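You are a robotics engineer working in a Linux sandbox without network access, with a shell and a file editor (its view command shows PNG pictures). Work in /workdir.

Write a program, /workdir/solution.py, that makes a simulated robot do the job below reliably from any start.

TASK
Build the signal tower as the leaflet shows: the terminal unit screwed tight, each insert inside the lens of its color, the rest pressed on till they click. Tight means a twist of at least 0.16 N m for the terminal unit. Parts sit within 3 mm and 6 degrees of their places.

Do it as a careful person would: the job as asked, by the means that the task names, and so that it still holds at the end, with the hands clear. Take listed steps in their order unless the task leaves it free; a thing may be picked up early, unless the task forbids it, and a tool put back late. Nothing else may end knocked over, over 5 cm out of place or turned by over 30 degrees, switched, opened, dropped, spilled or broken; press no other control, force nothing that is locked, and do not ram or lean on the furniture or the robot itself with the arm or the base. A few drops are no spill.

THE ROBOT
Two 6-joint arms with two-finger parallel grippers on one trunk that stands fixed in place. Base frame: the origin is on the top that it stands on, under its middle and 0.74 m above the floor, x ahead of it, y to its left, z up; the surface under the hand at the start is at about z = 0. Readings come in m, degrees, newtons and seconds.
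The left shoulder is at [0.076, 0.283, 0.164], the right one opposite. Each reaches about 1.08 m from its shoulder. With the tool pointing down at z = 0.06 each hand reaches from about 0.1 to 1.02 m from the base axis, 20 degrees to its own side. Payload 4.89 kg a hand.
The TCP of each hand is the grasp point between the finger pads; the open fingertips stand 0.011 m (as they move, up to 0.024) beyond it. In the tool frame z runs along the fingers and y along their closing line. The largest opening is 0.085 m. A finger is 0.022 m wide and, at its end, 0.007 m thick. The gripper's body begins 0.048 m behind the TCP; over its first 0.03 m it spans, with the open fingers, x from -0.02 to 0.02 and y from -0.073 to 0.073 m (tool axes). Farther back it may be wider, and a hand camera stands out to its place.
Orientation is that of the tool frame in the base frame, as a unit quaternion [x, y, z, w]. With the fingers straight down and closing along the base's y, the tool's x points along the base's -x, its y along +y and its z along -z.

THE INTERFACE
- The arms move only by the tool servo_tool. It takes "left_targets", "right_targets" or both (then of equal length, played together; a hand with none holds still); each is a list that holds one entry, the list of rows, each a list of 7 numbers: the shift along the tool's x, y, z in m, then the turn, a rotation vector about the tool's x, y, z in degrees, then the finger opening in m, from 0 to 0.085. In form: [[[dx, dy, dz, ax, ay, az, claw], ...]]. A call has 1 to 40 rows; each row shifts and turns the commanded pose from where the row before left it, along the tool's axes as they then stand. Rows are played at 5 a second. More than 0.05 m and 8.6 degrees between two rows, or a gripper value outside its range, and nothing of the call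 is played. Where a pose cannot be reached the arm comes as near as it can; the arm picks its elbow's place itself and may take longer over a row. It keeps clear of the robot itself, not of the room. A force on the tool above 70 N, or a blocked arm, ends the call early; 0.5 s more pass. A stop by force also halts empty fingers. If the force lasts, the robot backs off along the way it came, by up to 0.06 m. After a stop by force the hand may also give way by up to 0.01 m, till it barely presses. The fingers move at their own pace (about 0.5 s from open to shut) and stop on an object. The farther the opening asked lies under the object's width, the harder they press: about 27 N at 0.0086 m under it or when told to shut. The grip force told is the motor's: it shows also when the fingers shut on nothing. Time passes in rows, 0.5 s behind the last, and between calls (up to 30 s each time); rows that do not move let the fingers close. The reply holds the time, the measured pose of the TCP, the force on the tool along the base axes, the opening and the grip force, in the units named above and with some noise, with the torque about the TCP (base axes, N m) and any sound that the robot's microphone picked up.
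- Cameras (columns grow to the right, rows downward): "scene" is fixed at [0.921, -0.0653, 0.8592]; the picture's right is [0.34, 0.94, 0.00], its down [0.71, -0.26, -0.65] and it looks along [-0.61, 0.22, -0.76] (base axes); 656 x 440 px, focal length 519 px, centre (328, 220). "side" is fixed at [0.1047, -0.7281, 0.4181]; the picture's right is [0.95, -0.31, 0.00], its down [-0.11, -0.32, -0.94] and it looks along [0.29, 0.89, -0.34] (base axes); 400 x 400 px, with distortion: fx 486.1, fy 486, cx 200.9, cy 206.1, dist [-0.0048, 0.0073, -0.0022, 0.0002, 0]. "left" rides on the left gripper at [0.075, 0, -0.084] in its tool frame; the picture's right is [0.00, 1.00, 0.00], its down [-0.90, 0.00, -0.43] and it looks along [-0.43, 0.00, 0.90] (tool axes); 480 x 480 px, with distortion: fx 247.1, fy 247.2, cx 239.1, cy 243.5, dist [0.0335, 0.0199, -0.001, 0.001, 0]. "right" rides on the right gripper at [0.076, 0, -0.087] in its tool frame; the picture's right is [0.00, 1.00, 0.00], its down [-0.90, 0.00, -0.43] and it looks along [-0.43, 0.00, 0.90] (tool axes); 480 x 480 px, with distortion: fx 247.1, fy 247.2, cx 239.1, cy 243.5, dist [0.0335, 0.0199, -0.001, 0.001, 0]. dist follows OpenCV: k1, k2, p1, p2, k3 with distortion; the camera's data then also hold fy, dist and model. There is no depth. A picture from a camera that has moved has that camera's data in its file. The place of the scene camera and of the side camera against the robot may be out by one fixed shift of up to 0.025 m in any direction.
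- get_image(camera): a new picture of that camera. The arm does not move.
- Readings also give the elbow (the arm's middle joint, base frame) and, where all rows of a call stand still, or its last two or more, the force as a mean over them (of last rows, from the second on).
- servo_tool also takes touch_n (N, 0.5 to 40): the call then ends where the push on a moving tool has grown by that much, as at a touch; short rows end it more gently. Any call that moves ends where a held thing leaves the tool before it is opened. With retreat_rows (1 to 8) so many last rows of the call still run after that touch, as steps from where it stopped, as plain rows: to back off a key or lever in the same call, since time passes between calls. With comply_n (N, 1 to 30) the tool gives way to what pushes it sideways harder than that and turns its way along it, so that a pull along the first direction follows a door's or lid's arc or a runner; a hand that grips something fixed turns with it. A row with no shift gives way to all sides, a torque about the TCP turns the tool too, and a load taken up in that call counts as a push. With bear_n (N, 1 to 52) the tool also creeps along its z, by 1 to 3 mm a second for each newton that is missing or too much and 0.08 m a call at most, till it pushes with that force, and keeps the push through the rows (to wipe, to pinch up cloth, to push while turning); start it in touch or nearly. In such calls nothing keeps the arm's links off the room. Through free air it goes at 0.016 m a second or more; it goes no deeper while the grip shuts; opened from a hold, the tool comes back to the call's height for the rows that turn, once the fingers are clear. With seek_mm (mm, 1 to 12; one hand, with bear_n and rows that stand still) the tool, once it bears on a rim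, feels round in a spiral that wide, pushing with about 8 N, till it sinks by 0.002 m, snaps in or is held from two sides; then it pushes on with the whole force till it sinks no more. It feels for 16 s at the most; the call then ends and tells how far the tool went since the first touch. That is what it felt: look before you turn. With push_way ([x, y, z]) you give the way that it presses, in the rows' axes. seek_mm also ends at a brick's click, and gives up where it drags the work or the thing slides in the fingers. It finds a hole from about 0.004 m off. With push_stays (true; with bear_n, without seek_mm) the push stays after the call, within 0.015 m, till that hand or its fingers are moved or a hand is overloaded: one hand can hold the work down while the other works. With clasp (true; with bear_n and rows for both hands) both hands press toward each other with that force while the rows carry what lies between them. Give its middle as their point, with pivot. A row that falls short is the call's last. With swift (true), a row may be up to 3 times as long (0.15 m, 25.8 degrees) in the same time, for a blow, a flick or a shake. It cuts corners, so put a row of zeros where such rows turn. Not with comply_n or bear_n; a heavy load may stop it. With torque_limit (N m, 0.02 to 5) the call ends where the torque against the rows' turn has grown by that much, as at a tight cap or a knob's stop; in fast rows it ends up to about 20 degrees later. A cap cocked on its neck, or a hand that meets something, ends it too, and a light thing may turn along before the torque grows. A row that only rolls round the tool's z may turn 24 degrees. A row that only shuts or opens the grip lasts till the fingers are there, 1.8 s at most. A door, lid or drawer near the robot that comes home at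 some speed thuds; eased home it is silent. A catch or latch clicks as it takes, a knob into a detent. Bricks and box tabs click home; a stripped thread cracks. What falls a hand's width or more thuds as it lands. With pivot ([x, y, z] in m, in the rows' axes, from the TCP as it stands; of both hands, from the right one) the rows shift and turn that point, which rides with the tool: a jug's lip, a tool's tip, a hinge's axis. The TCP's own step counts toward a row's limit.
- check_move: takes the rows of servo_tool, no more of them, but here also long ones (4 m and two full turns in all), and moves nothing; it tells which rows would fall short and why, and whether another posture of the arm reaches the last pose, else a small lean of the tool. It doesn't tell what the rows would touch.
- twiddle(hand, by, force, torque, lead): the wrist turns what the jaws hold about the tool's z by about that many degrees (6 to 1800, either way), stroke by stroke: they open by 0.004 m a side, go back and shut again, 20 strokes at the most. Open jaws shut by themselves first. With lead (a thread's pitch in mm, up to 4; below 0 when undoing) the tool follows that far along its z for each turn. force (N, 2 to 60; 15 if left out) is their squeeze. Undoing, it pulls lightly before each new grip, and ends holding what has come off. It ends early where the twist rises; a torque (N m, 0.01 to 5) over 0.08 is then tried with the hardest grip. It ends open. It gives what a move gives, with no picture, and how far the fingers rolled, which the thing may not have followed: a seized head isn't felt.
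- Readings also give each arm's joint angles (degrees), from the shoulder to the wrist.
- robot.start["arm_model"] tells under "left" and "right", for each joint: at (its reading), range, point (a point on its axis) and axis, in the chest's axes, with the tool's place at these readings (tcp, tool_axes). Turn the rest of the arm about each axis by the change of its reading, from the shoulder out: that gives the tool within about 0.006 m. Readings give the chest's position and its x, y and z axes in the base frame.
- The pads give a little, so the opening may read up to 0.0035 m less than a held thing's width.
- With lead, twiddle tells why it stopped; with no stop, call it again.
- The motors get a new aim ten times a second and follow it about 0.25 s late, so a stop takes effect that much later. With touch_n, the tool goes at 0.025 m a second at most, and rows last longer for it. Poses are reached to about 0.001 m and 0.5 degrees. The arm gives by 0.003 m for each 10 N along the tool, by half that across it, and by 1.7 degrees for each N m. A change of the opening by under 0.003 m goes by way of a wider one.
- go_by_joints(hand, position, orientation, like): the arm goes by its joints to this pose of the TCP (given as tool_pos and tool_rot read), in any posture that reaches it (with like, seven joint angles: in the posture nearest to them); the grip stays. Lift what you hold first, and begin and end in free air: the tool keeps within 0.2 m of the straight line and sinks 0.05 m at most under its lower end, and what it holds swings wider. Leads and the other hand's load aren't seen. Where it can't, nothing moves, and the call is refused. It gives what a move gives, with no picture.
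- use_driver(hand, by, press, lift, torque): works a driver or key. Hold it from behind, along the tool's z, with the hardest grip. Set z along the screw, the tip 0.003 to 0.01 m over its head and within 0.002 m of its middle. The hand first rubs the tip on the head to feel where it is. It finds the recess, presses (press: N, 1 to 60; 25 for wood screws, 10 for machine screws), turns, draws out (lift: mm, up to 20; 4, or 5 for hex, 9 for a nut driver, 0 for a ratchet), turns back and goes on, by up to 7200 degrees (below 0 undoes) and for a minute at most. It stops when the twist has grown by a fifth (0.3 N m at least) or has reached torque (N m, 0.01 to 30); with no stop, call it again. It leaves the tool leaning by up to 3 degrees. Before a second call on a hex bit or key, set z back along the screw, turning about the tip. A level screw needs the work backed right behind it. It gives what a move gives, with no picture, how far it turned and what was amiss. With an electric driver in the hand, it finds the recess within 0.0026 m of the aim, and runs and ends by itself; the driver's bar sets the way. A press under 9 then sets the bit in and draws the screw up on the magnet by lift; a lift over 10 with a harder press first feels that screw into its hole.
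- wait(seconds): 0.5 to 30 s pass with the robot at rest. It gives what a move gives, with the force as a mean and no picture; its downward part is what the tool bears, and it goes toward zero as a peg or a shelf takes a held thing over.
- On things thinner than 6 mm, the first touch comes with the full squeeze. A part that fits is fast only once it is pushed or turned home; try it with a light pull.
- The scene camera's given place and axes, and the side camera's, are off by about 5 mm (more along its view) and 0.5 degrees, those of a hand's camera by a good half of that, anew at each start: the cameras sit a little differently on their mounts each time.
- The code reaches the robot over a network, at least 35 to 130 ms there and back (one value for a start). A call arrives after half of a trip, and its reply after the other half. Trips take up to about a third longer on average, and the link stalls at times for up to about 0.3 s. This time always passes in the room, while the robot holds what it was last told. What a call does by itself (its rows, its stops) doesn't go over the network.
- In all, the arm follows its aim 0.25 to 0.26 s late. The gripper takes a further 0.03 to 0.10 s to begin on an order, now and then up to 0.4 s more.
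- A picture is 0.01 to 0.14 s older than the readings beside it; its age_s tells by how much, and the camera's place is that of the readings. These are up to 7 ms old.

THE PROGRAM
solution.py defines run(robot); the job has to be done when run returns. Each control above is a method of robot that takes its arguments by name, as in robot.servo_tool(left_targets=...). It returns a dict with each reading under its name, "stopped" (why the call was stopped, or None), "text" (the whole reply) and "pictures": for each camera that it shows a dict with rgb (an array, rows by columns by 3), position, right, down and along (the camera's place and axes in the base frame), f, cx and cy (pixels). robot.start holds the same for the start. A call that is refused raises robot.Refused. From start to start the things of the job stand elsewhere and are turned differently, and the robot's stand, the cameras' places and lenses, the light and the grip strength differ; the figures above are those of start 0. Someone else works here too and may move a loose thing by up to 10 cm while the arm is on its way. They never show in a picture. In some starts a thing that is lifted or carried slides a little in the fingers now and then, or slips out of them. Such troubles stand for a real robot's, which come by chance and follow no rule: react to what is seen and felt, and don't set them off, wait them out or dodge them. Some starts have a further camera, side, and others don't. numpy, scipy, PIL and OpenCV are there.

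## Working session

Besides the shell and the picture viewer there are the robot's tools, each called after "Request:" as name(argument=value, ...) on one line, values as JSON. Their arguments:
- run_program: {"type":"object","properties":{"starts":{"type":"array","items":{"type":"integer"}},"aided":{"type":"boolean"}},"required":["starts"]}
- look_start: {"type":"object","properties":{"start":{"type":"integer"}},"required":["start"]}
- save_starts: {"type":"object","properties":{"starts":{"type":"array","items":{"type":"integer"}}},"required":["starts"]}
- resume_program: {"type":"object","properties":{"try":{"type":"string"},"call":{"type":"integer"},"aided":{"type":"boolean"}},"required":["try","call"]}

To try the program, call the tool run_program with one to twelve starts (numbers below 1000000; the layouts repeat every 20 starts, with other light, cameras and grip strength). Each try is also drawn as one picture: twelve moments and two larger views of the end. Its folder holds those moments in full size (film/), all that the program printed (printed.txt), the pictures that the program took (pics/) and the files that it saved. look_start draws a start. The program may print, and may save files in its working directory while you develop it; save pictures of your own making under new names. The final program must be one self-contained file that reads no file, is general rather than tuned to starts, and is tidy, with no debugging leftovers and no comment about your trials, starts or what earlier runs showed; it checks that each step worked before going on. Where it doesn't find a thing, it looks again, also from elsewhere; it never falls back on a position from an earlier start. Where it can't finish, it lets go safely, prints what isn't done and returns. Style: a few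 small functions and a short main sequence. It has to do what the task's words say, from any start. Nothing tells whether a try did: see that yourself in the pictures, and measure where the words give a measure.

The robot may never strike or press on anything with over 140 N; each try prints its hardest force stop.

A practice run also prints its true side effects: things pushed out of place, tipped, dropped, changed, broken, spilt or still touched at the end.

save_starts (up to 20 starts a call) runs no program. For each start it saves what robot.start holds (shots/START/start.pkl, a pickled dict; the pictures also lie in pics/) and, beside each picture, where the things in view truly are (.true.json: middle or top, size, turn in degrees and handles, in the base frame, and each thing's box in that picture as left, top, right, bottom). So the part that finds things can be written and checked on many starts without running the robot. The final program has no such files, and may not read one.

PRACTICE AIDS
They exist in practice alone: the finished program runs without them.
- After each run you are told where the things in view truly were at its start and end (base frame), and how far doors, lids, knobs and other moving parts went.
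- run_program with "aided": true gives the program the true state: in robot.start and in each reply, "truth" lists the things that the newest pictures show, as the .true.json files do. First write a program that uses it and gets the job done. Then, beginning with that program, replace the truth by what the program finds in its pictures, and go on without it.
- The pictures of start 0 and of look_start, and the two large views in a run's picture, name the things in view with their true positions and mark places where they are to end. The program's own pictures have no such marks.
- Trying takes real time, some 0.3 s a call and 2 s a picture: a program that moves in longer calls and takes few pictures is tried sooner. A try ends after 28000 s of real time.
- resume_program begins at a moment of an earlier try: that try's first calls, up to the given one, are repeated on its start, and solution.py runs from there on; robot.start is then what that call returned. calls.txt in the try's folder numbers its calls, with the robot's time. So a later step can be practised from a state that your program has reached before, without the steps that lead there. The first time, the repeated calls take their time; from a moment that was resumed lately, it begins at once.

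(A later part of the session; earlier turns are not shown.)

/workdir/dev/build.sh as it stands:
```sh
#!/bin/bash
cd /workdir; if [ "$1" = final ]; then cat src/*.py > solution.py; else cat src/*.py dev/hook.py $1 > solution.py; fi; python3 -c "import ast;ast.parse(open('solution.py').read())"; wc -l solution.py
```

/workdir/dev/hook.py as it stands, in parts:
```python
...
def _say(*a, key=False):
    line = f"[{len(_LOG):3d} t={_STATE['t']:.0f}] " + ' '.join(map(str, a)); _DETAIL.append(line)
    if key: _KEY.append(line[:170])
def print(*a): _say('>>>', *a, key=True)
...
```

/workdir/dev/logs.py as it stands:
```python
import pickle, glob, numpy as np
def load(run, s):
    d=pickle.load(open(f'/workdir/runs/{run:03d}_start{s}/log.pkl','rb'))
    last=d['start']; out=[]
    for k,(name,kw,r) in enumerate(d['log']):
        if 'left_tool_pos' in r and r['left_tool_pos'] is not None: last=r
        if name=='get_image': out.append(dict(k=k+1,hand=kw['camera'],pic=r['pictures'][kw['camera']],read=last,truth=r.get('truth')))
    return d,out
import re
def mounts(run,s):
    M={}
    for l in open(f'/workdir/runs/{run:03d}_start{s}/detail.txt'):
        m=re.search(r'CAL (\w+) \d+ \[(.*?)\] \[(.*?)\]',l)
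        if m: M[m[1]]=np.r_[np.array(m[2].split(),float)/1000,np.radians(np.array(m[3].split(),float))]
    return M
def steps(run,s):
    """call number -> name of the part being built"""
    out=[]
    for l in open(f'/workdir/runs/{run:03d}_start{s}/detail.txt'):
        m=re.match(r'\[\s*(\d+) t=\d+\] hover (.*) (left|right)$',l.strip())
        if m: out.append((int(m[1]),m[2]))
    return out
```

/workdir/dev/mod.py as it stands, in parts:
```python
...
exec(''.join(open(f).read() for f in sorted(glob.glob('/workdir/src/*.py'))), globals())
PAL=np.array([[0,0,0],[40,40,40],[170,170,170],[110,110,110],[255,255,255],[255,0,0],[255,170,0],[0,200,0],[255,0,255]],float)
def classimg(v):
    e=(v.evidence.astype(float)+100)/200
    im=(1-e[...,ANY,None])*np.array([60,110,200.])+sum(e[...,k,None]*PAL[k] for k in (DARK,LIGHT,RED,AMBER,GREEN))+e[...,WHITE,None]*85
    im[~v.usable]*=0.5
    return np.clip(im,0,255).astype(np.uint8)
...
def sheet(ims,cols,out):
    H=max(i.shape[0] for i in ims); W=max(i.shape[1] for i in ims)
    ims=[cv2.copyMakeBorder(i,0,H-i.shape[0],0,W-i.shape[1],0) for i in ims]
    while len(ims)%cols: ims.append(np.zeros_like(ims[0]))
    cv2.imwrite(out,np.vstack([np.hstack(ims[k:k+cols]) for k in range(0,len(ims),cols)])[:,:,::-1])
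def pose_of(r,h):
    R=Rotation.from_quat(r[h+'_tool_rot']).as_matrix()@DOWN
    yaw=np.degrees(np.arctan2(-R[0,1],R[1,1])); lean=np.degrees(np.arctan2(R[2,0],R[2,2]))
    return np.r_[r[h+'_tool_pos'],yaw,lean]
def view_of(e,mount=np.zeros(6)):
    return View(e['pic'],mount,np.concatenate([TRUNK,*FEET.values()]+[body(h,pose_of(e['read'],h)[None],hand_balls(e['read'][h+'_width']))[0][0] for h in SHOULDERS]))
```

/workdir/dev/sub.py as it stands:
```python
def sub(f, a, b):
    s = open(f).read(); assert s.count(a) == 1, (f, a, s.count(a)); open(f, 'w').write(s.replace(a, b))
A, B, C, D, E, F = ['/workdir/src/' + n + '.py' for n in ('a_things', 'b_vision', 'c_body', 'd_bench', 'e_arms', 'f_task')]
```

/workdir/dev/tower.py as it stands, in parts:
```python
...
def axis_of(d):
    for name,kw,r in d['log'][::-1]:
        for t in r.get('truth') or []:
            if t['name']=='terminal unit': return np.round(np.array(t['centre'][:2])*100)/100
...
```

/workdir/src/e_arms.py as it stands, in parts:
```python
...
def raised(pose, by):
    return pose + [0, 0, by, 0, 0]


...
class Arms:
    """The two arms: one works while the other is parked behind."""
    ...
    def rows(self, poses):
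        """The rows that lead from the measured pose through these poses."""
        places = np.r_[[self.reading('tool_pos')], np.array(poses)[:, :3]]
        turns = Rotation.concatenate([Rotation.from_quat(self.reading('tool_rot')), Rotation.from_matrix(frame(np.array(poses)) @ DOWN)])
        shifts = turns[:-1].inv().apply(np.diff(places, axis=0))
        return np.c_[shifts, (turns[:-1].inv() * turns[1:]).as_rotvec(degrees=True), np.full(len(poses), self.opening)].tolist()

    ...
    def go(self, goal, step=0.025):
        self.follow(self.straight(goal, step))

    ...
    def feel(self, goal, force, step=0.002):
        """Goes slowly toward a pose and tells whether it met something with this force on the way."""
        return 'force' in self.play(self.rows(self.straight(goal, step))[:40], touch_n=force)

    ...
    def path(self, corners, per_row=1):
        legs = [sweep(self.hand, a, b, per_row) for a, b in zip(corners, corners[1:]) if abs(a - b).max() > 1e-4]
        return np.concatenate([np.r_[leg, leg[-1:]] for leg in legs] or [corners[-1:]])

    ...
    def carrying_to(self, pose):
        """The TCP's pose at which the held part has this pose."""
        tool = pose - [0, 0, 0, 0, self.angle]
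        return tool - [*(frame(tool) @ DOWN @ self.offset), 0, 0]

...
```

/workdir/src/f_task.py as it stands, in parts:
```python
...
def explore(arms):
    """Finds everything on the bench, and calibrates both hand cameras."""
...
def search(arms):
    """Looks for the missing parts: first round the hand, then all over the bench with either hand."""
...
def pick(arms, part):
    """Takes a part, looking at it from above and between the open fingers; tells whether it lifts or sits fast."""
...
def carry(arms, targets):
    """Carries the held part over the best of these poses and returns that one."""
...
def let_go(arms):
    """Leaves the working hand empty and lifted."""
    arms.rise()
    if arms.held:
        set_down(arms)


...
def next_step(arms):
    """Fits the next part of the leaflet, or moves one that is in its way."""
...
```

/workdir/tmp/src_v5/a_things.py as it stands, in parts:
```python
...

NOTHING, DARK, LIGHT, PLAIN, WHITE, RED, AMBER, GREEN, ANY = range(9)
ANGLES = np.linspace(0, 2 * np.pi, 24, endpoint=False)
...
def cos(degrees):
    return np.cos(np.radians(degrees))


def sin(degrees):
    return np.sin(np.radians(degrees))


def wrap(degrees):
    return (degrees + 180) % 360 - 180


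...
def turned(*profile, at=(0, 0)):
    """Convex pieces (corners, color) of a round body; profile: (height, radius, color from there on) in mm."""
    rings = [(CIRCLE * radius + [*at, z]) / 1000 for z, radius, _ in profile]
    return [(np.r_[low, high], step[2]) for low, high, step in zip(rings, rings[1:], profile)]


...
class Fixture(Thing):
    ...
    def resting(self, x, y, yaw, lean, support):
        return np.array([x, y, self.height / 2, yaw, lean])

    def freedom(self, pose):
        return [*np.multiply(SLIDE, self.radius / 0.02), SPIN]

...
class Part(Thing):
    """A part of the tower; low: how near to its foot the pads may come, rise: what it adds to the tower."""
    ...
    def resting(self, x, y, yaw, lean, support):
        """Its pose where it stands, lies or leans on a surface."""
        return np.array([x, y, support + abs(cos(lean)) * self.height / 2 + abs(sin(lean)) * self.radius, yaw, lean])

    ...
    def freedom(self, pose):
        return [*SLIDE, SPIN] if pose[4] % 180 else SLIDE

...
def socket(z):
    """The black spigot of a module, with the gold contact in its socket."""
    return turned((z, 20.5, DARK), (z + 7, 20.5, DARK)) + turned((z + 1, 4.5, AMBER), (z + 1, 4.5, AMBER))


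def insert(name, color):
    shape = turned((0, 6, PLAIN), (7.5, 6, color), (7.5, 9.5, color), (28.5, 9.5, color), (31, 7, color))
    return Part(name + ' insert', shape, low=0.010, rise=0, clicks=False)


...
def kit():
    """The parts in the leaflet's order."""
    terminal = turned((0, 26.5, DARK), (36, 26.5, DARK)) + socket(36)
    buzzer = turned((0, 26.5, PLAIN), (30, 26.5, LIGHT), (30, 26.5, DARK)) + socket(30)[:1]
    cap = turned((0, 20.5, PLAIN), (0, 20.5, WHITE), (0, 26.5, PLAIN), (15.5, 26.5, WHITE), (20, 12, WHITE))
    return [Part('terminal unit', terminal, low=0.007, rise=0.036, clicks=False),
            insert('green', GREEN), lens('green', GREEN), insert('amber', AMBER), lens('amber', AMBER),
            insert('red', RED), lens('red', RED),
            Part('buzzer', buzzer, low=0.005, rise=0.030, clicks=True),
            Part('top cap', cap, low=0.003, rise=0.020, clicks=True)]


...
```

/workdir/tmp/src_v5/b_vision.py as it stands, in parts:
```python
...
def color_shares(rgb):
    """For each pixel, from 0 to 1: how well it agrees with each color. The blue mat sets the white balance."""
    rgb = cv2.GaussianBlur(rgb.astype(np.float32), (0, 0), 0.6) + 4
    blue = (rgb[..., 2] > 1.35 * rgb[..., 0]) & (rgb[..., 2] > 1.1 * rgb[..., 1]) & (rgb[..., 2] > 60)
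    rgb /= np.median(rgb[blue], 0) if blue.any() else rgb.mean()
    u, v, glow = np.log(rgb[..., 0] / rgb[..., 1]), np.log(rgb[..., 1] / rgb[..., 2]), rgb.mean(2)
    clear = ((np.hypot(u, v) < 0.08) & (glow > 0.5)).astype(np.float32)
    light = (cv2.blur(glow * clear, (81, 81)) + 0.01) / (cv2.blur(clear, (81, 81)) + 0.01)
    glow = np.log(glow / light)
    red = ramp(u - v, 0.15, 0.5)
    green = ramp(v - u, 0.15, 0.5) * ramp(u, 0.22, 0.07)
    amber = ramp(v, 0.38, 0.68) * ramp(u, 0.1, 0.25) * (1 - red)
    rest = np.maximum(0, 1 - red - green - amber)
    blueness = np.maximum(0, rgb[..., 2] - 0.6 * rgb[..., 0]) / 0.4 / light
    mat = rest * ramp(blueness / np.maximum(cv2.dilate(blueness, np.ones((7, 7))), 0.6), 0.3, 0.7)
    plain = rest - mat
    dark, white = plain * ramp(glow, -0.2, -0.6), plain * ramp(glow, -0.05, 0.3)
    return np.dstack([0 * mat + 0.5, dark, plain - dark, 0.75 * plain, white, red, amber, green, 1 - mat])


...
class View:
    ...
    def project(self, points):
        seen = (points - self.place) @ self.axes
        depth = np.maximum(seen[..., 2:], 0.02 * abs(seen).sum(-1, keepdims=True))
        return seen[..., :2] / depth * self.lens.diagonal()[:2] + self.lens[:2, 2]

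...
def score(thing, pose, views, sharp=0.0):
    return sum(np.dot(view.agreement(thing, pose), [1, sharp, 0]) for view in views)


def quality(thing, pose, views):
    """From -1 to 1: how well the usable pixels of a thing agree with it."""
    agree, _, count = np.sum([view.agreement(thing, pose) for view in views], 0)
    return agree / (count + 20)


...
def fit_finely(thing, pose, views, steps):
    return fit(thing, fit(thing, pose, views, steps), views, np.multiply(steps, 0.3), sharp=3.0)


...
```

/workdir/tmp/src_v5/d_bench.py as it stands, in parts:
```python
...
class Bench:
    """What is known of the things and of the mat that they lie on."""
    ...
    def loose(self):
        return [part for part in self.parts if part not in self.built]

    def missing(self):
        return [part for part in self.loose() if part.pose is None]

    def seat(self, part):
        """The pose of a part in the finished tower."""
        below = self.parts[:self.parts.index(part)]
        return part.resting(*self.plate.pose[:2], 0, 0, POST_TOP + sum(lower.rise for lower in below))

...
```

```bash
cd /workdir && cat > dev/verify.py <<'E'
import sys; sys.path.insert(0,'/workdir/dev')
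from logs import *; from tower import axis_of
# last true place of each tower level over the whole log
WANT=[('terminal unit',.052),('led insert',.082),('lens module',.092),('led insert',.126),('lens module',.136),('led insert',.170),('lens module',.180),('buzzer',.217),('top cap',.238)]
for f in sorted(glob.glob(f'/workdir/runs/{int(sys.argv[1]):03d}_start*')):
    s=int(f.split('start')[-1]); d,P=load(int(sys.argv[1]),s); a=axis_of(d); out=[]
    for name,z in WANT:
        seen=[(k,t) for k,(n,kw,r) in enumerate(d['log']) for t in r.get('truth') or [] if t['name']==name and abs(t['centre'][2]-z)<0.006 and np.hypot(*(t['centre'][:2]-a))<0.02]
        if not seen: out.append(f'{name} MISSING'); continue
        k,t=seen[-1]; e=np.linalg.norm(t['centre']-np.r_[a,z])*1000
        out.append(f"{e:.0f}/{t['tilt']}"+('' if k>len(d['log'])-4 else f'@{k}')+(' BAD' if e>2.5 or t['tilt']>4 else ''))
    print(s,len(d['log']),' '.join(out))
E
python3 dev/verify.py 29
```

```text
110 373 0/0 1/0 0/0 0/0 0/0 1/0 0/0 0/0 1/0
111 309 0/0 0/0 0/0 0/0 0/0 0/0 0/0 0/0 0/0
112 457 0/0 1/0 0/0 1/0 0/0 1/0 0/0 0/0 0/0
113 324 0/0 0/0 0/0 0/0 0/0 0/0 0/0 0/0 0/0
114 305 0/0 1/0 0/0 0/0 0/0 0/0 0/0 0/0 0/0
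115 309 0/0 0/0 0/0 0/0 0/0 1/0 0/0 0/0 0/0
116 300 0/0 0/0 0/0 0/0 0/0 0/0 0/0 0/0 0/0
117 301 0/0 0/0 0/0 0/0 0/0 0/0 0/0 0/0 0/0
118 336 0/0 0/0 0/0 0/0 0/0 0/0 0/0 0/0 0/0
119 302 0/0 1/0 0/0 0/0 0/0 1/0 0/0 0/0 0/0
125 324 0/0 1/0 0/0 1/0 0/0 0/0 1/0 1/0 1/0
127 309 0/0 1/0 0/0 0/0 0/0 0/0 0/0 0/0 0/0
```

```bash
cd /workdir && python3 - <<'E'
import sys; sys.path.insert(0,'dev')
from mod import *; from logs import *
ims=[]
for run,s,ks in ((29,112,(390,394)),(29,110,(287,299,316,320))):
    d,P=load(run,s); M=mounts(run,s); z=kit()[7]
    for e in P:
        if e['k'] in ks:
            v=view_of(e,M[e['hand']]); t=[t for t in e['truth'] if t['name']=='buzzer'][0]; print(t)
            c=v.project(np.array(t['centre'])).astype(int); x0,y0=np.clip(c-80,0,320)
            for im in (v.rgb,classimg(v)):
                ims.append(cv2.resize(im[y0:y0+160,x0:x0+160],None,fx=2,fy=2,interpolation=cv2.INTER_CUBIC))
sheet(ims,4,'tmp/a.png')
E
```

```text
{'name': 'buzzer', 'centre': [0.151, 0.057, 0.027], 'size': [0.054, 0.054, 0.037], 'yaw': 59.0, 'tilt': 90, 'foot_top_z': [-0.01, 0.064]}
{'name': 'buzzer', 'centre': [0.151, 0.057, 0.027], 'size': [0.054, 0.054, 0.037], 'yaw': 59.0, 'tilt': 90, 'foot_top_z': [-0.01, 0.064]}
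{'name': 'buzzer', 'centre': [0.303, -0.378, 0.027], 'size': [0.054, 0.054, 0.037], 'yaw': -113.0, 'tilt': 90, 'foot_top_z': [-0.01, 0.064]}
{'name': 'buzzer', 'centre': [0.303, -0.378, 0.027], 'size': [0.054, 0.054, 0.037], 'yaw': -113.0, 'tilt': 90, 'foot_top_z': [-0.01, 0.064]}
{'name': 'buzzer', 'centre': [0.458, -0.39, 0.027], 'size': [0.054, 0.054, 0.037], 'yaw': -91.0, 'tilt': 90, 'foot_top_z': [-0.01, 0.064]}
{'name': 'buzzer', 'centre': [0.458, -0.39, 0.027], 'size': [0.054, 0.054, 0.037], 'yaw': -91.0, 'tilt': 90, 'foot_top_z': [-0.01, 0.064]}
```

View /workdir/tmp/a.png

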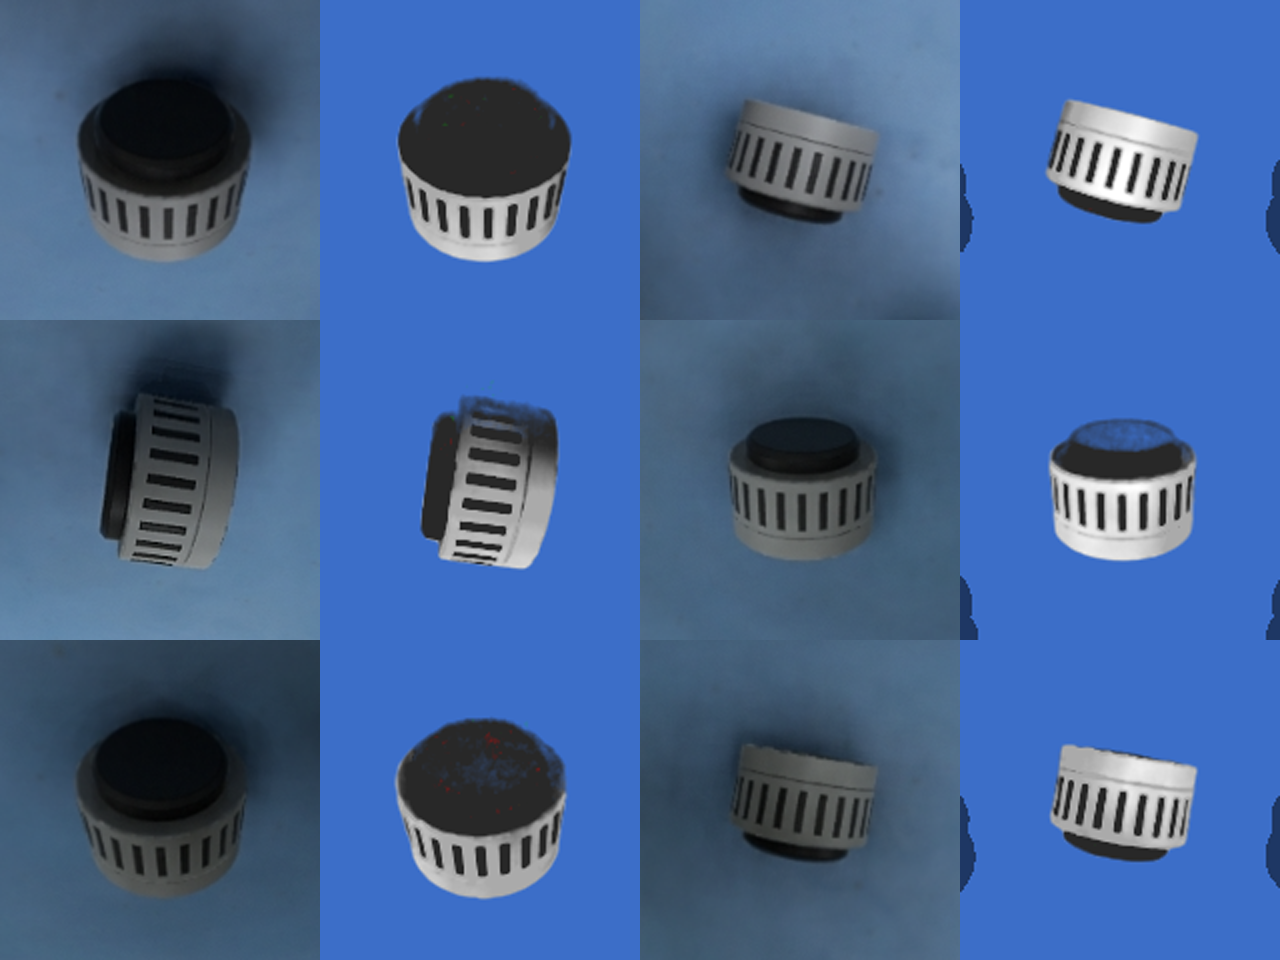

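```bash
cd /workdir && cat > tmp/k5.py <<'E'
import sys; sys.path.insert(0,'dev')
from mod import *; from logs import *
import pickle
out=[]
for f in sorted(glob.glob('/workdir/runs/0*_start*')):
    run=int(f.split('/')[-1][:3]); s=int(f.split('start')[-1])
    if run<19: continue
    try: d,P=load(run,s); M=mounts(run,s)
    except Exception as e: continue
    for e in P:
        if e['hand'] not in M: continue
        for t in e['truth'] or []:
            if t['name']=='buzzer' and t['centre'][2]<0.03 and (t['tilt']>80 or (e['k']%5==0 and e['k']>100)):
                p=pose_of(e['read'],e['hand']); c=np.array(t['centre'])
                if np.linalg.norm((p[:3]-c)[:2])<0.03 and 0.05<p[2]-c[2]<0.12:
                    out.append((run,s,e['k'],{k:e[k] for k in ('pic','hand','read')},M[e['hand']],t))
for o in out: o[3]['read']={k:v for k,v in o[3]['read'].items() if k not in('pictures','truth','text')}
pickle.dump(out,open('tmp/buzz.pkl','wb')); print(len(out),collections.Counter(round(o[5]['tilt']/90) for o in out))
E
python3 tmp/k5.py; cat > tmp/k6.py <<'E'
import sys; sys.path.insert(0,'dev')
from mod import *; import pickle
out=pickle.load(open('tmp/buzz.pkl','rb'))
def mk(c): return Part('buzzer',turned((0, 26.5, PLAIN), (30, 26.5, c), (30, 26.5, DARK)) + socket(30)[:1],low=0.005, rise=0.030, clicks=True)
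for run,s,k,e,m,t in out:
    v=view_of(e,m); line=f"{run} {s} {k} tilt {t['tilt']}"
    for c in (LIGHT,PLAIN):
        z=mk(c); best=[]
        yaws=[t['yaw']+90,t['yaw']-90] if 80<t['tilt']<100 else [0]
        for yaw in yaws:
            z.pose=z.resting(*t['centre'][:2],yaw+5,round(t['tilt']/90)*90,0)+[0.002,-0.002,0,0,0]
            for pose in map(z.tipped,range(0,360,90)):
                p=fit_finely(z,pose,[v],z.freedom(pose)); best.append((score(z,p,[v],1.0),p,yaw))
            break
        sc,p,yaw=max(best,key=lambda b:b[0])
        line+=f" | {np.linalg.norm((p[:3]-t['centre'])[:2])*1000:4.1f} lean {p[4]:4.0f} yaw {wrap(p[3]-yaw) if p[4]%180 else 0:4.0f} q {quality(z,p,[v]):.2f}"
    print(line,flush=True)
E
python3 tmp/k6.py
```

```text
49 Counter({1: 26, 0: 15, 2: 8})
19 0 270 tilt 0 |  1.5 lean    0 yaw    0 q 0.93 |  1.2 lean    0 yaw    0 q 0.78
21 17 375 tilt 0 |  1.8 lean    0 yaw    0 q 0.74 |  0.8 lean    0 yaw    0 q 0.66
22 16 285 tilt 0 |  1.1 lean    0 yaw    0 q 0.85 |  1.0 lean    0 yaw    0 q 0.73
22 16 599 tilt 90 |  8.2 lean -180 yaw    0 q 0.47 |  8.4 lean -180 yaw    0 q 0.47
24 12 387 tilt 180 |  1.1 lean -180 yaw    0 q 0.46 |  1.1 lean -180 yaw    0 q 0.46
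24 12 404 tilt 90 |  2.5 lean   90 yaw   15 q 0.52 |  1.0 lean   90 yaw    0 q 0.68
24 5 470 tilt 0 |  1.7 lean    0 yaw    0 q 0.47 |  5.8 lean -180 yaw    0 q 0.38
25 11 125 tilt 0 |  0.4 lean    0 yaw    0 q 0.68 |  0.3 lean    0 yaw    0 q 0.64
25 11 379 tilt 90 |  0.6 lean   90 yaw   -0 q 0.49 |  0.7 lean   90 yaw    0 q 0.50
25 15 381 tilt 90 |  0.3 lean  -90 yaw   -0 q 0.52 |  0.7 lean  -90 yaw    0 q 0.52
25 18 115 tilt 90 |  0.8 lean   90 yaw    2 q 0.49 |  0.8 lean   90 yaw    2 q 0.49
25 18 430 tilt 90 |  5.9 lean   90 yaw    1 q 0.57 |  0.7 lean   90 yaw   -0 q 0.66
25 18 434 tilt 90 |  0.9 lean   90 yaw    1 q 0.47 |  0.7 lean   90 yaw   -0 q 0.48
25 18 438 tilt 90 |  1.0 lean   90 yaw    0 q 0.52 |  0.9 lean   90 yaw   -0 q 0.53
25 3 408 tilt 180 |  0.4 lean -180 yaw    0 q 0.45 |  0.5 lean -180 yaw    0 q 0.45
25 3 425 tilt 90 |  3.3 lean   90 yaw   15 q 0.52 |  1.7 lean   90 yaw   -0 q 0.69
25 3 429 tilt 90 |  0.5 lean   90 yaw   -0 q 0.51 |  0.5 lean   90 yaw   -0 q 0.51
25 4 325 tilt 90 |  0.8 lean  -90 yaw   -0 q 0.43 |  0.7 lean  -90 yaw    0 q 0.43
26 0 110 tilt 0 |  0.5 lean    0 yaw    0 q 0.64 |  0.5 lean    0 yaw    0 q 0.60
26 0 352 tilt 90 |  1.9 lean   90 yaw   -1 q 0.37 |  1.9 lean   90 yaw   -1 q 0.40
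26 11 407 tilt 90 |  0.4 lean   90 yaw   -0 q 0.49 |  0.3 lean   90 yaw   -1 q 0.49
26 12 386 tilt 180 |  0.4 lean -180 yaw    0 q 0.46 |  0.4 lean -180 yaw    0 q 0.46
26 12 390 tilt 180 |  0.6 lean -180 yaw    0 q 0.50 |  0.6 lean -180 yaw    0 q 0.49
26 12 394 tilt 180 |  0.5 lean -180 yaw    0 q 0.49 |  0.6 lean -180 yaw    0 q 0.49
26 13 360 tilt 90 |  1.2 lean  -90 yaw    0 q 0.53 |  1.1 lean  -90 yaw    0 q 0.53
26 19 345 tilt 0 |  1.4 lean    0 yaw    0 q 0.93 |  1.1 lean    0 yaw    0 q 0.79
26 4 357 tilt 90 |  2.2 lean  -90 yaw    0 q 0.68 |  2.1 lean  -90 yaw    1 q 0.70
28 103 275 tilt 180 |  0.7 lean -180 yaw    0 q 0.47 |  0.7 lean -180 yaw    0 q 0.47
28 103 284 tilt 180 |  0.6 lean -180 yaw    0 q 0.43 |  0.9 lean -180 yaw    0 q 0.45
28 106 250 tilt 0 |  1.0 lean    0 yaw    0 q 0.85 |  0.9 lean    0 yaw    0 q 0.73
28 107 255 tilt 0 |  1.4 lean    0 yaw    0 q 0.80 |  1.3 lean    0 yaw    0 q 0.71
28 109 250 tilt 0 |  1.1 lean    0 yaw    0 q 0.80 |  1.0 lean    0 yaw    0 q 0.69
29 110 287 tilt 90 |  0.6 lean   90 yaw    1 q 0.47 |  1.6 lean   90 yaw   -0 q 0.50
29 110 292 tilt 90 |  2.6 lean   90 yaw   -2 q 0.47 |  4.9 lean  -90 yaw   13 q 0.48
29 110 299 tilt 90 |  0.3 lean   90 yaw    3 q 0.36 |  0.4 lean   90 yaw    0 q 0.42
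29 110 316 tilt 90 |  5.2 lean   90 yaw    1 q 0.53 |  1.3 lean   90 yaw   -0 q 0.67
29 110 320 tilt 90 |  0.5 lean   90 yaw    0 q 0.50 |  0.5 lean   90 yaw   -0 q 0.49
29 111 255 tilt 0 |  0.3 lean    0 yaw    0 q 0.88 |  0.3 lean    0 yaw    0 q 0.79
29 112 352 tilt 90 |  1.1 lean  -90 yaw   -1 q 0.49 |  1.1 lean  -90 yaw   -0 q 0.49
29 112 373 tilt 180 |  1.3 lean -180 yaw    0 q 0.42 |  1.2 lean -180 yaw    0 q 0.42
29 112 390 tilt 90 |  2.2 lean  -90 yaw   16 q 0.52 |  2.1 lean  -90 yaw    1 q 0.70
29 112 394 tilt 90 |  0.5 lean  -90 yaw    1 q 0.51 |  0.6 lean  -90 yaw    0 q 0.51
29 112 399 tilt 90 |  2.5 lean  -90 yaw   16 q 0.52 |  2.1 lean  -90 yaw    1 q 0.70
29 112 403 tilt 90 |  0.4 lean  -90 yaw    0 q 0.50 |  0.6 lean  -90 yaw    1 q 0.50
29 112 407 tilt 90 |  0.9 lean  -90 yaw   -0 q 0.51 |  1.0 lean  -90 yaw   -0 q 0.51
29 114 255 tilt 0 |  0.5 lean    0 yaw    0 q 0.80 |  0.5 lean    0 yaw    0 q 0.69
29 116 250 tilt 0 |  1.0 lean    0 yaw    0 q 0.77 |  0.9 lean    0 yaw    0 q 0.69
29 125 255 tilt 0 |  2.2 lean    0 yaw    0 q 0.51 |  2.2 lean    0 yaw    0 q 0.40
29 127 255 tilt 0 |  1.4 lean    0 yaw    0 q 0.80 |  1.4 lean    0 yaw    0 q 0.70
```

```bash
cd /workdir && python3 - <<'E'
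import sys; sys.path.insert(0,'dev')
from sub import *
sub(A,"NOTHING, DARK, LIGHT, PLAIN, WHITE, RED, AMBER, GREEN, ANY = range(9)","NOTHING, DARK, LIGHT, GREY, PLAIN, WHITE, RED, AMBER, GREEN, ANY = range(10)")
sub(B,"dark, plain - dark, 0.75 * plain,","dark, plain - dark, plain - 0.35 * dark, 0.75 * plain,")
sub(A,"(30, 26.5, LIGHT)","(30, 26.5, GREY)")
E
sed -i 's/for c in (LIGHT,PLAIN)/for c in (LIGHT,GREY)/' tmp/k6.py; python3 tmp/k6.py | awk '{split($0,a,"|"); split(a[2],x," "); split(a[3],y," "); if (x[1]>2 || y[1]>2 || x[3]!=y[3] || y[5]>3 || y[5]<-3) print}'
```

```text
22 16 599 tilt 90 |  8.2 lean -180 yaw    0 q 0.47 |  8.2 lean -180 yaw    0 q 0.47
24 12 404 tilt 90 |  2.5 lean   90 yaw   15 q 0.52 |  1.1 lean   90 yaw    0 q 0.65
25 18 430 tilt 90 |  5.9 lean   90 yaw    1 q 0.57 |  4.1 lean   90 yaw    1 q 0.68
25 3 425 tilt 90 |  3.3 lean   90 yaw   15 q 0.52 |  1.6 lean   90 yaw   -0 q 0.66
26 4 357 tilt 90 |  2.2 lean  -90 yaw    0 q 0.68 |  2.1 lean  -90 yaw    1 q 0.75
29 110 292 tilt 90 |  2.6 lean   90 yaw   -2 q 0.47 |  3.7 lean  -90 yaw    8 q 0.49
29 110 316 tilt 90 |  5.2 lean   90 yaw    1 q 0.53 |  1.4 lean   90 yaw    1 q 0.64
29 112 390 tilt 90 |  2.2 lean  -90 yaw   16 q 0.52 |  2.1 lean  -90 yaw    1 q 0.67
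29 112 399 tilt 90 |  2.5 lean  -90 yaw   16 q 0.52 |  2.0 lean  -90 yaw    1 q 0.66
29 125 255 tilt 0 |  2.2 lean    0 yaw    0 q 0.51 |  2.3 lean    0 yaw    0 q 0.52
```

```bash
cd /workdir && sed -i 's/\[170,170,170\],\[110,110,110\]/[170,170,170],[140,140,140],[110,110,110]/' dev/mod.py && (python3 tmp/t4.py $(cut -d' ' -f1-10 tmp/all20.txt) > tmp/o1.txt 2>&1 & python3 tmp/t4.py $(cut -d' ' -f11-20 tmp/all20.txt) > tmp/o2.txt 2>&1; wait; cat tmp/o1.txt tmp/o2.txt | cut -c1-200)
```

```text
19:0 True 36s 
22:1 True 38s amber insert [-2, 4, -1] q0.63
22:2 True 40s 
22:3 True 35s 
21:4 True 36s 
19:5 True 35s 
22:6 True 32s 
22:7 True 30s amber insert [0, 1, -1] q0.44
15:8 True 28s 
21:9 True 23s green insert [1, -1, 0] q0.75 LEAN [100.  90.]
19:10 True 37s 
22:11 True 38s 
21:12 True 43s 
22:13 True 37s 
19:14 True 37s 
19:15 True 29s 
22:16 True 34s 
21:17 True 32s 
20:18 True 29s 
19:19 True 29s 
```

```bash
cd /workdir && cat > dev/exp9.py <<'E'

def _experiment(robot):
    bench = Bench(); arms = Arms(robot, bench); explore(arms)
    rng = np.random.default_rng(int(_time.time()*1000) % 100000)
    for n in range(30):
        try:
            if len(bench.built) == 6:
                part = bench.loose()[0]
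                if bench.missing(): search(arms)
                pick(arms, part); break
            next_step(arms)
        except Trouble as t: _say(t); let_go(arms)
    rest = raised(bench.seat(part), part.entry)
    pose = arms.carrying_to(carry(arms, [rest + [0, 0, 0, yaw, 0] for yaw in range(0, 360, 15)]))
    arms.go(raised(pose, 0.045))
    out = []
    for n in range(30):
        a, r = rng.uniform(0, 360), rng.uniform(0.001, 0.0028)
        p = pose + [r * cos(a), r * sin(a), 0, 0, 0]
        arms.feel(raised(p, 0.022), 3)
        arms.feel(raised(p, -0.008), 3, step=0.001)
        ins = [t for t in _STATE['truth'] if t['name'] == 'led insert' and t['centre'][2] > 0.16][0]
        out.append('%.1f/%.0f/%d' % (np.linalg.norm((arms.pose() - pose)[:2]) * 1000, (arms.pose() - pose)[2] * 1000, ins['tilt']))
        if ins['tilt'] > 8: break
        arms.go(raised(p, 0.024), step=0.003)
    for k in range(0, len(out), 15): _say(' '.join(out[k:k+15]), key=True)
E
dev/build.sh dev/exp9.py
```

```text
1237 solution.py
```

Request:
run_program(starts=[105,111,114,116,117,119], aided=true)

```text
start 105: the program ran to its end; ended at 599 s after 275 calls; force stops 0; side effects: st lens red is still touched; picture: runs/030_start105/film.png
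truly, at the start (base frame, m): led insert middle [0.229, 0.103, 0.016], turned 45.0 degrees; led insert middle [0.191, 0.339, 0.016], turned -136.0 degrees; led insert middle [0.224, 0.419, 0.016], turned 34.0 degrees; terminal unit middle [0.154, 0.215, 0.022], turned -113.0 degrees; lens module middle [0.356, -0.31, 0.026], turned -148.0 degrees; lens module middle [0.057, -0.097, 0.026], turned 153.0 degrees; lens module middle [0.284, -0.146, 0.026], turned -70.0 degrees; buzzer middle [0.111, 0.032, 0.019], turned 76.0 degrees; top cap middle [0.136, -0.31, 0.01], turned -107.0 degrees; leaflet middle [0.539, 0.169, 0.133], turned -81.0 degrees; lamp stand middle [0.28, 0.29, 0.006], turned -90.0 degrees
truly, at the end (base frame, m): led insert middle [0.21, -0.001, 0.082], turned 45.0 degrees; led insert middle [0.211, -0.001, 0.126], turned -153.0 degrees; led insert middle [0.215, -0.004, 0.171], turned -50.0 degrees; terminal unit middle [0.21, 0.0, 0.052], turned -97.0 degrees; lens module middle [0.21, -0.001, 0.092], turned -87.0 degrees; lens module middle [0.211, -0.001, 0.136], turned 139.0 degrees; lens module middle [0.211, -0.002, 0.185], turned -71.0 degrees; buzzer middle [0.111, 0.032, 0.019], turned 76.0 degrees; top cap middle [0.136, -0.31, 0.01], turned -107.0 degrees; lamp stand middle [0.28, 0.29, 0.006], turned -90.0 degrees; leaflet middle [0.539, 0.169, 0.133], turned -81.0 degrees
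[275 t=599] 0.9/1/1 1.7/2/1 3.4/2/1 2.5/1/1 2.3/3/1 3.6/2/1 2.2/1/1 0.8/2/1 1.6/1/0 1.6/1/1 2.1/1/1 2.2/3/1 2.6/2/1 2.9/1/25
[275 t=599] cpu 59.7

start 111: the program ran to its end; ended at 729 s after 334 calls; force stops 0; side effects: st lens red is still touched; picture: runs/030_start111/film.png
truly, at the start (base frame, m): led insert middle [0.382, -0.04, 0.016], turned -87.0 degrees; led insert middle [0.403, 0.213, 0.016], turned -25.0 degrees; led insert middle [0.366, 0.045, 0.016], turned -165.0 degrees; terminal unit middle [0.307, 0.112, 0.022], turned 178.0 degrees; lens module middle [0.334, -0.11, 0.026], turned -150.0 degrees; lens module middle [0.264, -0.436, 0.026], turned 179.0 degrees; lens module middle [0.262, -0.304, 0.026], turned -73.0 degrees; buzzer middle [0.235, 0.317, 0.019], turned -145.0 degrees; top cap middle [0.531, -0.199, 0.01], turned 114.0 degrees; leaflet middle [0.595, 0.191, 0.133], turned -92.0 degrees; lamp stand middle [0.33, 0.29, 0.006], turned -90.0 degrees
truly, at the end (base frame, m): led insert middle [0.26, 0.0, 0.082], turned -73.0 degrees; led insert middle [0.26, 0.001, 0.126], turned -24.0 degrees; led insert middle [0.261, 0.001, 0.17], turned -160.0 degrees; terminal unit middle [0.26, 0.0, 0.052], turned -178.0 degrees; lens module middle [0.26, 0.0, 0.092], turned -122.0 degrees; lens module middle [0.26, 0.001, 0.136], turned -91.0 degrees; lens module middle [0.261, 0.001, 0.202], turned -57.0 degrees; buzzer middle [0.235, 0.317, 0.019], turned -145.0 degrees; top cap middle [0.531, -0.199, 0.01], turned 114.0 degrees; lamp stand middle [0.33, 0.29, 0.006], turned -90.0 degrees; leaflet middle [0.595, 0.191, 0.133], turned -92.0 degrees
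[334 t=729] 2.7/6/0 0.8/8/1 1.6/7/1 1.0/7/1 2.4/8/1 1.2/7/1 1.1/7/1 1.8/8/1 1.5/8/1 0.7/6/1 1.3/8/1 0.9/6/1 1.6/8/1 1.3/7/1 1.8/6/1
[334 t=729] 0.3/6/1 2.0/7/1 1.2/7/1 1.8/7/1 1.8/7/1 1.2/7/1 0.5/6/0 0.9/6/1 2.6/8/1 1.5/7/1 1.8/8/1 0.9/6/0 1.5/7/0 1.7/7/0 0.3/7/0
[334 t=729] cpu 69.1

start 114: the program ran to its end; ended at 685 s after 311 calls; force stops 0; side effects: st lens red is still touched; picture: runs/030_start114/film.png
truly, at the start (base frame, m): led insert middle [0.212, -0.027, 0.016], turned 50.0 degrees; led insert middle [0.32, 0.212, 0.016], turned 94.0 degrees; led insert middle [0.482, 0.264, 0.016], turned -19.0 degrees; terminal unit middle [0.397, 0.154, 0.022], turned 145.0 degrees; lens module middle [0.276, -0.361, 0.026], turned 49.0 degrees; lens module middle [0.406, -0.089, 0.026], turned 175.0 degrees; lens module middle [0.399, -0.32, 0.026], turned 36.0 degrees; buzzer middle [0.227, 0.154, 0.019], turned -79.0 degrees; top cap middle [0.241, -0.242, 0.01], turned -116.0 degrees; leaflet middle [0.645, 0.233, 0.133], turned -86.0 degrees
truly, at the end (base frame, m): led insert middle [0.311, 0.051, 0.126], turned 62.0 degrees; led insert middle [0.315, 0.053, 0.171], turned -46.0 degrees; terminal unit middle [0.31, 0.05, 0.052], turned 149.0 degrees; lens module middle [0.31, 0.05, 0.092], turned 79.0 degrees; lens module middle [0.311, 0.051, 0.136], turned 174.0 degrees; lens module middle [0.312, 0.051, 0.185], turned 54.0 degrees; buzzer middle [0.227, 0.154, 0.019], turned -79.0 degrees; top cap middle [0.241, -0.242, 0.01], turned -116.0 degrees; lamp stand middle [0.38, 0.34, 0.006], turned -90.0 degrees; leaflet middle [0.645, 0.233, 0.133], turned -86.0 degrees
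[311 t=685] 1.6/1/1 2.6/3/1 2.6/2/1 1.7/2/1 1.6/2/1 0.5/1/0 3.1/2/0 2.6/1/0 2.3/1/0 1.9/1/0 1.8/1/0 1.3/1/1 1.9/3/0 1.2/1/0 2.8/2/0
[311 t=685] 1.3/2/0 1.6/1/0 1.0/1/0 2.6/2/0 0.5/2/0 0.8/2/1 2.1/2/0 0.4/2/0 1.9/1/21
[311 t=685] cpu 65.4

start 116: the program ran to its end; ended at 550 s after 257 calls; force stops 0; side effects: st lens red is still touched; picture: runs/030_start116/film.png
truly, at the start (base frame, m): led insert middle [0.35, -0.153, 0.016], turned -143.0 degrees; led insert middle [0.277, 0.017, 0.016], turned 143.0 degrees; led insert middle [0.34, 0.323, 0.016], turned -60.0 degrees; terminal unit middle [0.264, 0.327, 0.022], turned 39.0 degrees; lens module middle [0.269, -0.532, 0.026], turned 134.0 degrees; lens module middle [0.209, -0.257, 0.026], turned -176.0 degrees; lens module middle [0.4, -0.269, 0.026], turned 168.0 degrees; buzzer middle [0.212, 0.195, 0.019], turned 69.0 degrees; top cap middle [0.224, -0.371, 0.01], turned -176.0 degrees; leaflet middle [0.516, 0.162, 0.133], turned -89.0 degrees; lamp stand middle [0.33, 0.19, 0.006], turned -90.0 degrees
truly, at the end (base frame, m): led insert middle [0.26, -0.101, 0.082], turned -127.0 degrees; led insert middle [0.26, -0.1, 0.126], turned 127.0 degrees; led insert middle [0.263, -0.104, 0.171], turned -117.0 degrees; terminal unit middle [0.26, -0.1, 0.052], turned 12.0 degrees; lens module middle [0.26, -0.1, 0.092], turned -120.0 degrees; lens module middle [0.26, -0.1, 0.136], turned -162.0 degrees; lens module middle [0.26, -0.1, 0.185], turned 168.0 degrees; buzzer middle [0.212, 0.195, 0.019], turned 69.0 degrees; top cap middle [0.224, -0.371, 0.01], turned -176.0 degrees; lamp stand middle [0.33, 0.19, 0.006], turned -90.0 degrees; leaflet middle [0.516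, 0.162, 0.133], turned -89.0 degrees
[257 t=550] 0.8/1/0 1.4/1/1 1.5/1/1 2.0/1/1 0.9/1/0 1.3/1/0 0.5/1/24
[257 t=550] cpu 68.3

start 117: the program ran to its end; ended at 712 s after 327 calls; force stops 0; side effects: st lens red is still touched; picture: runs/030_start117/film.png
truly, at the start (base frame, m): led insert middle [0.317, 0.262, 0.016], turned 77.0 degrees; led insert middle [0.228, 0.255, 0.016], turned -42.0 degrees; led insert middle [0.476, 0.147, 0.016], turned -68.0 degrees; terminal unit middle [0.473, 0.293, 0.022], turned -175.0 degrees; lens module middle [0.267, -0.165, 0.026], turned -28.0 degrees; lens module middle [0.441, -0.08, 0.026], turned 68.0 degrees; lens module middle [0.156, -0.008, 0.026], turned -93.0 degrees; buzzer middle [0.408, 0.041, 0.019], turned 58.0 degrees; top cap middle [0.509, -0.213, 0.01], turned -81.0 degrees; leaflet middle [0.652, 0.291, 0.133], turned -94.0 degrees; lamp stand middle [0.38, 0.34, 0.006], turned -90.0 degrees
truly, at the end (base frame, m): led insert middle [0.309, 0.05, 0.082], turned 62.0 degrees; led insert middle [0.31, 0.049, 0.126], turned -56.0 degrees; led insert middle [0.31, 0.048, 0.17], turned -73.0 degrees; terminal unit middle [0.31, 0.05, 0.052], turned -172.0 degrees; lens module middle [0.31, 0.05, 0.092], turned -12.0 degrees; lens module middle [0.31, 0.049, 0.136], turned 83.0 degrees; lens module middle [0.309, 0.049, 0.207], turned -103.0 degrees; buzzer middle [0.408, 0.041, 0.019], turned 58.0 degrees; top cap middle [0.509, -0.213, 0.01], turned -81.0 degrees; lamp stand middle [0.38, 0.34, 0.006], turned -90.0 degrees; leaflet middle [0.652, 0.291, 0.133], turned -94.0 degrees
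[327 t=712] 0.8/1/0 0.4/1/1 0.7/1/0 1.6/3/1 2.0/2/1 0.7/1/0 1.4/2/0 0.5/2/1 1.2/3/1 1.1/2/0 2.2/2/1 2.1/1/1 1.9/2/1 1.7/2/1 1.0/2/1
[327 t=712] 1.7/2/1 0.9/1/1 0.8/2/1 1.2/2/1 2.8/3/1 1.0/1/1 2.5/2/1 1.1/1/1 1.3/1/1 1.5/1/1 1.6/3/1 2.1/2/1 0.8/1/0 1.1/1/1 1.3/2/1
[327 t=712] cpu 67.4

start 119: the program ran to its end; ended at 566 s after 271 calls; force stops 0; side effects: st lens red is still touched; picture: runs/030_start119/film.png
truly, at the start (base frame, m): led insert middle [0.409, 0.064, 0.016], turned 73.0 degrees; led insert middle [0.256, 0.302, 0.016], turned 131.0 degrees; led insert middle [0.467, 0.252, 0.016], turned 23.0 degrees; terminal unit middle [0.385, -0.055, 0.022], turned 161.0 degrees; lens module middle [0.294, -0.091, 0.026], turned -40.0 degrees; lens module middle [0.332, 0.169, 0.026], turned 156.0 degrees; lens module middle [0.15, -0.31, 0.026], turned 119.0 degrees; buzzer middle [0.174, 0.219, 0.019], turned 20.0 degrees; top cap middle [0.37, -0.223, 0.01], turned 87.0 degrees; leaflet middle [0.67, 0.189, 0.133], turned -94.0 degrees; lamp stand middle [0.38, 0.34, 0.006], turned -90.0 degrees
truly, at the end (base frame, m): led insert middle [0.31, 0.05, 0.082], turned 74.0 degrees; led insert middle [0.311, 0.051, 0.126], turned 121.0 degrees; led insert middle [0.313, 0.056, 0.171], turned 20.0 degrees; terminal unit middle [0.31, 0.05, 0.052], turned 179.0 degrees; lens module middle [0.31, 0.05, 0.092], turned -25.0 degrees; lens module middle [0.311, 0.051, 0.136], turned 156.0 degrees; lens module middle [0.311, 0.052, 0.185], turned 178.0 degrees; buzzer middle [0.174, 0.219, 0.019], turned 20.0 degrees; top cap middle [0.37, -0.223, 0.01], turned 87.0 degrees; lamp stand middle [0.38, 0.34, 0.006], turned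 -90.0 degrees; leaflet middle [0.67, 0.189, 0.133], turned -94.0 degrees
[271 t=566] 1.5/2/1 0.5/2/1 2.8/3/1 2.1/3/1 1.0/2/0 1.5/2/1 2.7/4/1 0.8/1/1 2.8/2/1 0.8/2/0 3.0/3/1 1.7/2/25
[271 t=566] cpu 62.2
```

```bash
cd /workdir && cat > tmp/k7.py <<'E'
import sys; sys.path.insert(0,'dev')
from logs import *; import re
run=int(sys.argv[1])
for s in map(int,sys.argv[2:]):
    d,P=load(run,s); L=d['log']; print(s)
    idx=[k for k,(n,kw,r) in enumerate(L) if n=='servo_tool' and kw.get('touch_n')==3 and r['stopped']][-7:]
    for k in idx:
        n,kw,r=L[k]; h='left' if 'left_targets' in kw else 'right'; rows=np.array(kw[h+'_targets'][0]); p0=L[k-1][2][h+'_tool_pos']
        row=int(re.search(r'row (\d+)',r['stopped'])[1]); ins=[t for t in r['truth'] if t['name']=='led insert' and t['centre'][2]>0.16][0]
        lens=[(t['centre'],t['tilt']) for t in r['truth'] if t['name']=='lens module' and t['centre'][2]>0.13]
        print('  ',k+1,'row',row,'cmd z %.1f'%((p0[2]-rows[:row,2].sum())*1000),np.round(np.array(r[h+'_tool_pos'])*1000,1),r[h+'_ft_force'],'dt %.1f'%(r['t']-L[k-1][2]['t']),r.get('heard'),lens,ins['centre'],ins['tilt'],ins['yaw'])
E
python3 tmp/k7.py 30 105 114 116 119 | cut -c1-220
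```

```text
105
   257 row 21 cmd z 195.6 [210.2   0.  196.3] [-0.3, -0.4, 0.6] dt 4.9 None [([0.21, -0.001, 0.136], 1), ([0.209, 0.001, 0.186], 1)] [0.209, -0.002, 0.17] 1 -42.0
   260 row 23 cmd z 193.9 [211.2   0.5 195.3] [-0.5, -0.4, -0.6] dt 5.2 None [([0.21, 0.0, 0.136], 0), ([0.21, 0.002, 0.185], 1)] [0.209, -0.001, 0.17] 0 -42.0
   263 row 25 cmd z 192.7 [208.8  -1.4 194.8] [3.0, 0.1, 0.2] dt 5.5 None [([0.209, 0.0, 0.136], 1), ([0.208, 0.0, 0.185], 0)] [0.209, -0.001, 0.17] 1 -47.0
   266 row 24 cmd z 191.9 [209.8  -2.8 194.9] [0.0, 1.4, -2.5] dt 5.4 None [([0.209, -0.001, 0.136], 1), ([0.209, -0.002, 0.184], 0)] [0.209, -0.002, 0.17] 1 -46.0
   269 row 23 cmd z 193.8 [211.4   1.1 196.7] [0.6, -0.5, 0.2] dt 5.2 None [([0.21, -0.001, 0.136], 1), ([0.211, 0.002, 0.187], 0)] [0.209, -0.002, 0.17] 1 -46.0
   272 row 23 cmd z 192.8 [212.8  -0.3 195.7] [-0.2, -1.2, 0.0] dt 5.2 None [([0.21, -0.001, 0.136], 1), ([0.212, 0.001, 0.186], 0)] [0.21, -0.002, 0.17] 1 -46.0
   275 row 23 cmd z 193.7 [211.8  -3.2 195. ] [-1.4, 0.3, -0.7] dt 5.2 None [([0.211, -0.001, 0.136], 1), ([0.211, -0.002, 0.185], 0)] [0.215, -0.004, 0.171] 25 -50.0
114
   293 row 23 cmd z 192.3 [309.7  50.5 194.7] [0.5, -0.2, 0.2] dt 5.1 None [([0.31, 0.05, 0.136], 0), ([0.31, 0.051, 0.185], 1)] [0.31, 0.051, 0.17] 0 -49.0
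   296 row 22 cmd z 193.2 [312.9  50.1 195.7] [-0.6, -0.3, 0.0] dt 5.1 None [([0.31, 0.05, 0.136], 0), ([0.313, 0.05, 0.186], 0)] [0.31, 0.051, 0.17] 0 -49.0
   299 row 23 cmd z 193.2 [310.2  50.2 194.9] [-0.7, 0.5, -1.2] dt 5.1 None [([0.31, 0.05, 0.136], 0), ([0.31, 0.05, 0.185], 1)] [0.31, 0.051, 0.17] 0 -49.0
   302 row 23 cmd z 193.2 [310.7  50.4 195. ] [0.0, 0.3, -0.6] dt 5.2 None [([0.311, 0.05, 0.136], 1), ([0.31, 0.051, 0.185], 1)] [0.311, 0.051, 0.17] 1 -49.0
   305 row 23 cmd z 193.1 [309.1  47.9 195.5] [0.4, 0.8, 0.3] dt 5.1 None [([0.311, 0.05, 0.136], 0), ([0.309, 0.048, 0.186], 1)] [0.311, 0.05, 0.17] 0 -49.0
   308 row 24 cmd z 191.3 [310.7  49.8 195.3] [0.2, -0.3, 0.1] dt 5.3 None [([0.31, 0.05, 0.136], 0), ([0.31, 0.05, 0.186], 0)] [0.311, 0.05, 0.17] 0 -49.0
   311 row 23 cmd z 192.4 [312.   50.5 194.7] [-2.6, -1.1, 0.6] dt 5.1 None [([0.311, 0.051, 0.136], 1), ([0.312, 0.051, 0.185], 0)] [0.315, 0.053, 0.171] 21 -46.0
116
   239 row 23 cmd z 193.6 [260.4 -99.8 196.1] [0.9, -0.2, 1.4] dt 5.0 None [([0.26, -0.1, 0.136], 0), ([0.261, -0.1, 0.185], 0)] [0.261, -0.1, 0.17] 0 -121.0
   242 row 24 cmd z 193.5 [259.9 -98.5 195.5] [0.1, -0.5, 0.9] dt 5.3 None [([0.26, -0.099, 0.136], 1), ([0.26, -0.099, 0.185], 1)] [0.26, -0.099, 0.17] 1 -121.0
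   245 row 23 cmd z 194.5 [260.6 -98.8 196.1] [1.6, -0.2, 0.2] dt 5.1 None [([0.261, -0.1, 0.136], 1), ([0.261, -0.099, 0.185], 0)] [0.261, -0.099, 0.17] 1 -119.0
   248 row 24 cmd z 193.5 [258.  -98.6 196. ] [0.5, -0.8, -0.1] dt 5.3 None [([0.261, -0.1, 0.136], 1), ([0.258, -0.099, 0.185], 0)] [0.261, -0.099, 0.17] 1 -119.0
   251 row 24 cmd z 193.5 [259.1 -99.1 195.7] [0.8, -0.6, 0.1] dt 5.3 None [([0.26, -0.1, 0.136], 0), ([0.26, -0.1, 0.185], 0)] [0.259, -0.1, 0.17] 0 -120.0
   254 row 24 cmd z 193.5 [259.2 -98.6 195.7] [0.7, 0.4, 0.5] dt 5.4 None [([0.26, -0.1, 0.136], 0), ([0.26, -0.099, 0.185], 1)] [0.259, -0.099, 0.17] 0 -120.0
   257 row 23 cmd z 193.5 [260.  -99.7 195.7] [0.6, -0.3, 0.4] dt 5.1 None [([0.26, -0.1, 0.136], 0), ([0.26, -0.1, 0.185], 0)] [0.263, -0.104, 0.171] 24 -117.0
119
   253 row 22 cmd z 199.0 [306.8  54.3 198. ] [-0.7, 0.3, 0.5] dt 5.0 None [([0.311, 0.05, 0.136], 1), ([0.312, 0.05, 0.185], 1)] [0.312, 0.05, 0.17] 1 22.0
   256 row 22 cmd z 199.0 [304.6  57.5 200. ] [0.4, 0.0, 0.5] dt 4.9 None [([0.311, 0.05, 0.136], 1), ([0.309, 0.053, 0.187], 1)] [0.312, 0.05, 0.17] 1 22.0
   259 row 26 cmd z 196.5 [304.7  55.1 197.6] [0.8, -0.5, -0.4] dt 5.8 None [([0.311, 0.05, 0.136], 1), ([0.309, 0.051, 0.185], 0)] [0.312, 0.05, 0.17] 1 22.0
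   262 row 25 cmd z 197.7 [308.1  54.  197.8] [0.3, 1.2, 0.3] dt 5.5 None [([0.312, 0.05, 0.136], 1), ([0.312, 0.05, 0.185], 1)] [0.313, 0.05, 0.17] 1 22.0
   265 row 24 cmd z 199.2 [306.3  54.7 198.6] [0.9, 1.1, 0.3] dt 5.4 None [([0.31, 0.05, 0.136], 0), ([0.311, 0.05, 0.186], 2)] [0.31, 0.051, 0.17] 0 23.0
   268 row 22 cmd z 200.5 [305.6  57.9 198.9] [-1.0, -0.9, 1.1] dt 5.0 None [([0.31, 0.051, 0.136], 1), ([0.31, 0.053, 0.186], 1)] [0.31, 0.051, 0.17] 1 23.0
   271 row 22 cmd z 198.1 [306.6  56.2 197.7] [0.6, -1.0, -0.2] dt 5.0 None [([0.311, 0.051, 0.136], 1), ([0.311, 0.052, 0.185], 1)] [0.313, 0.056, 0.171] 25 20.0
```

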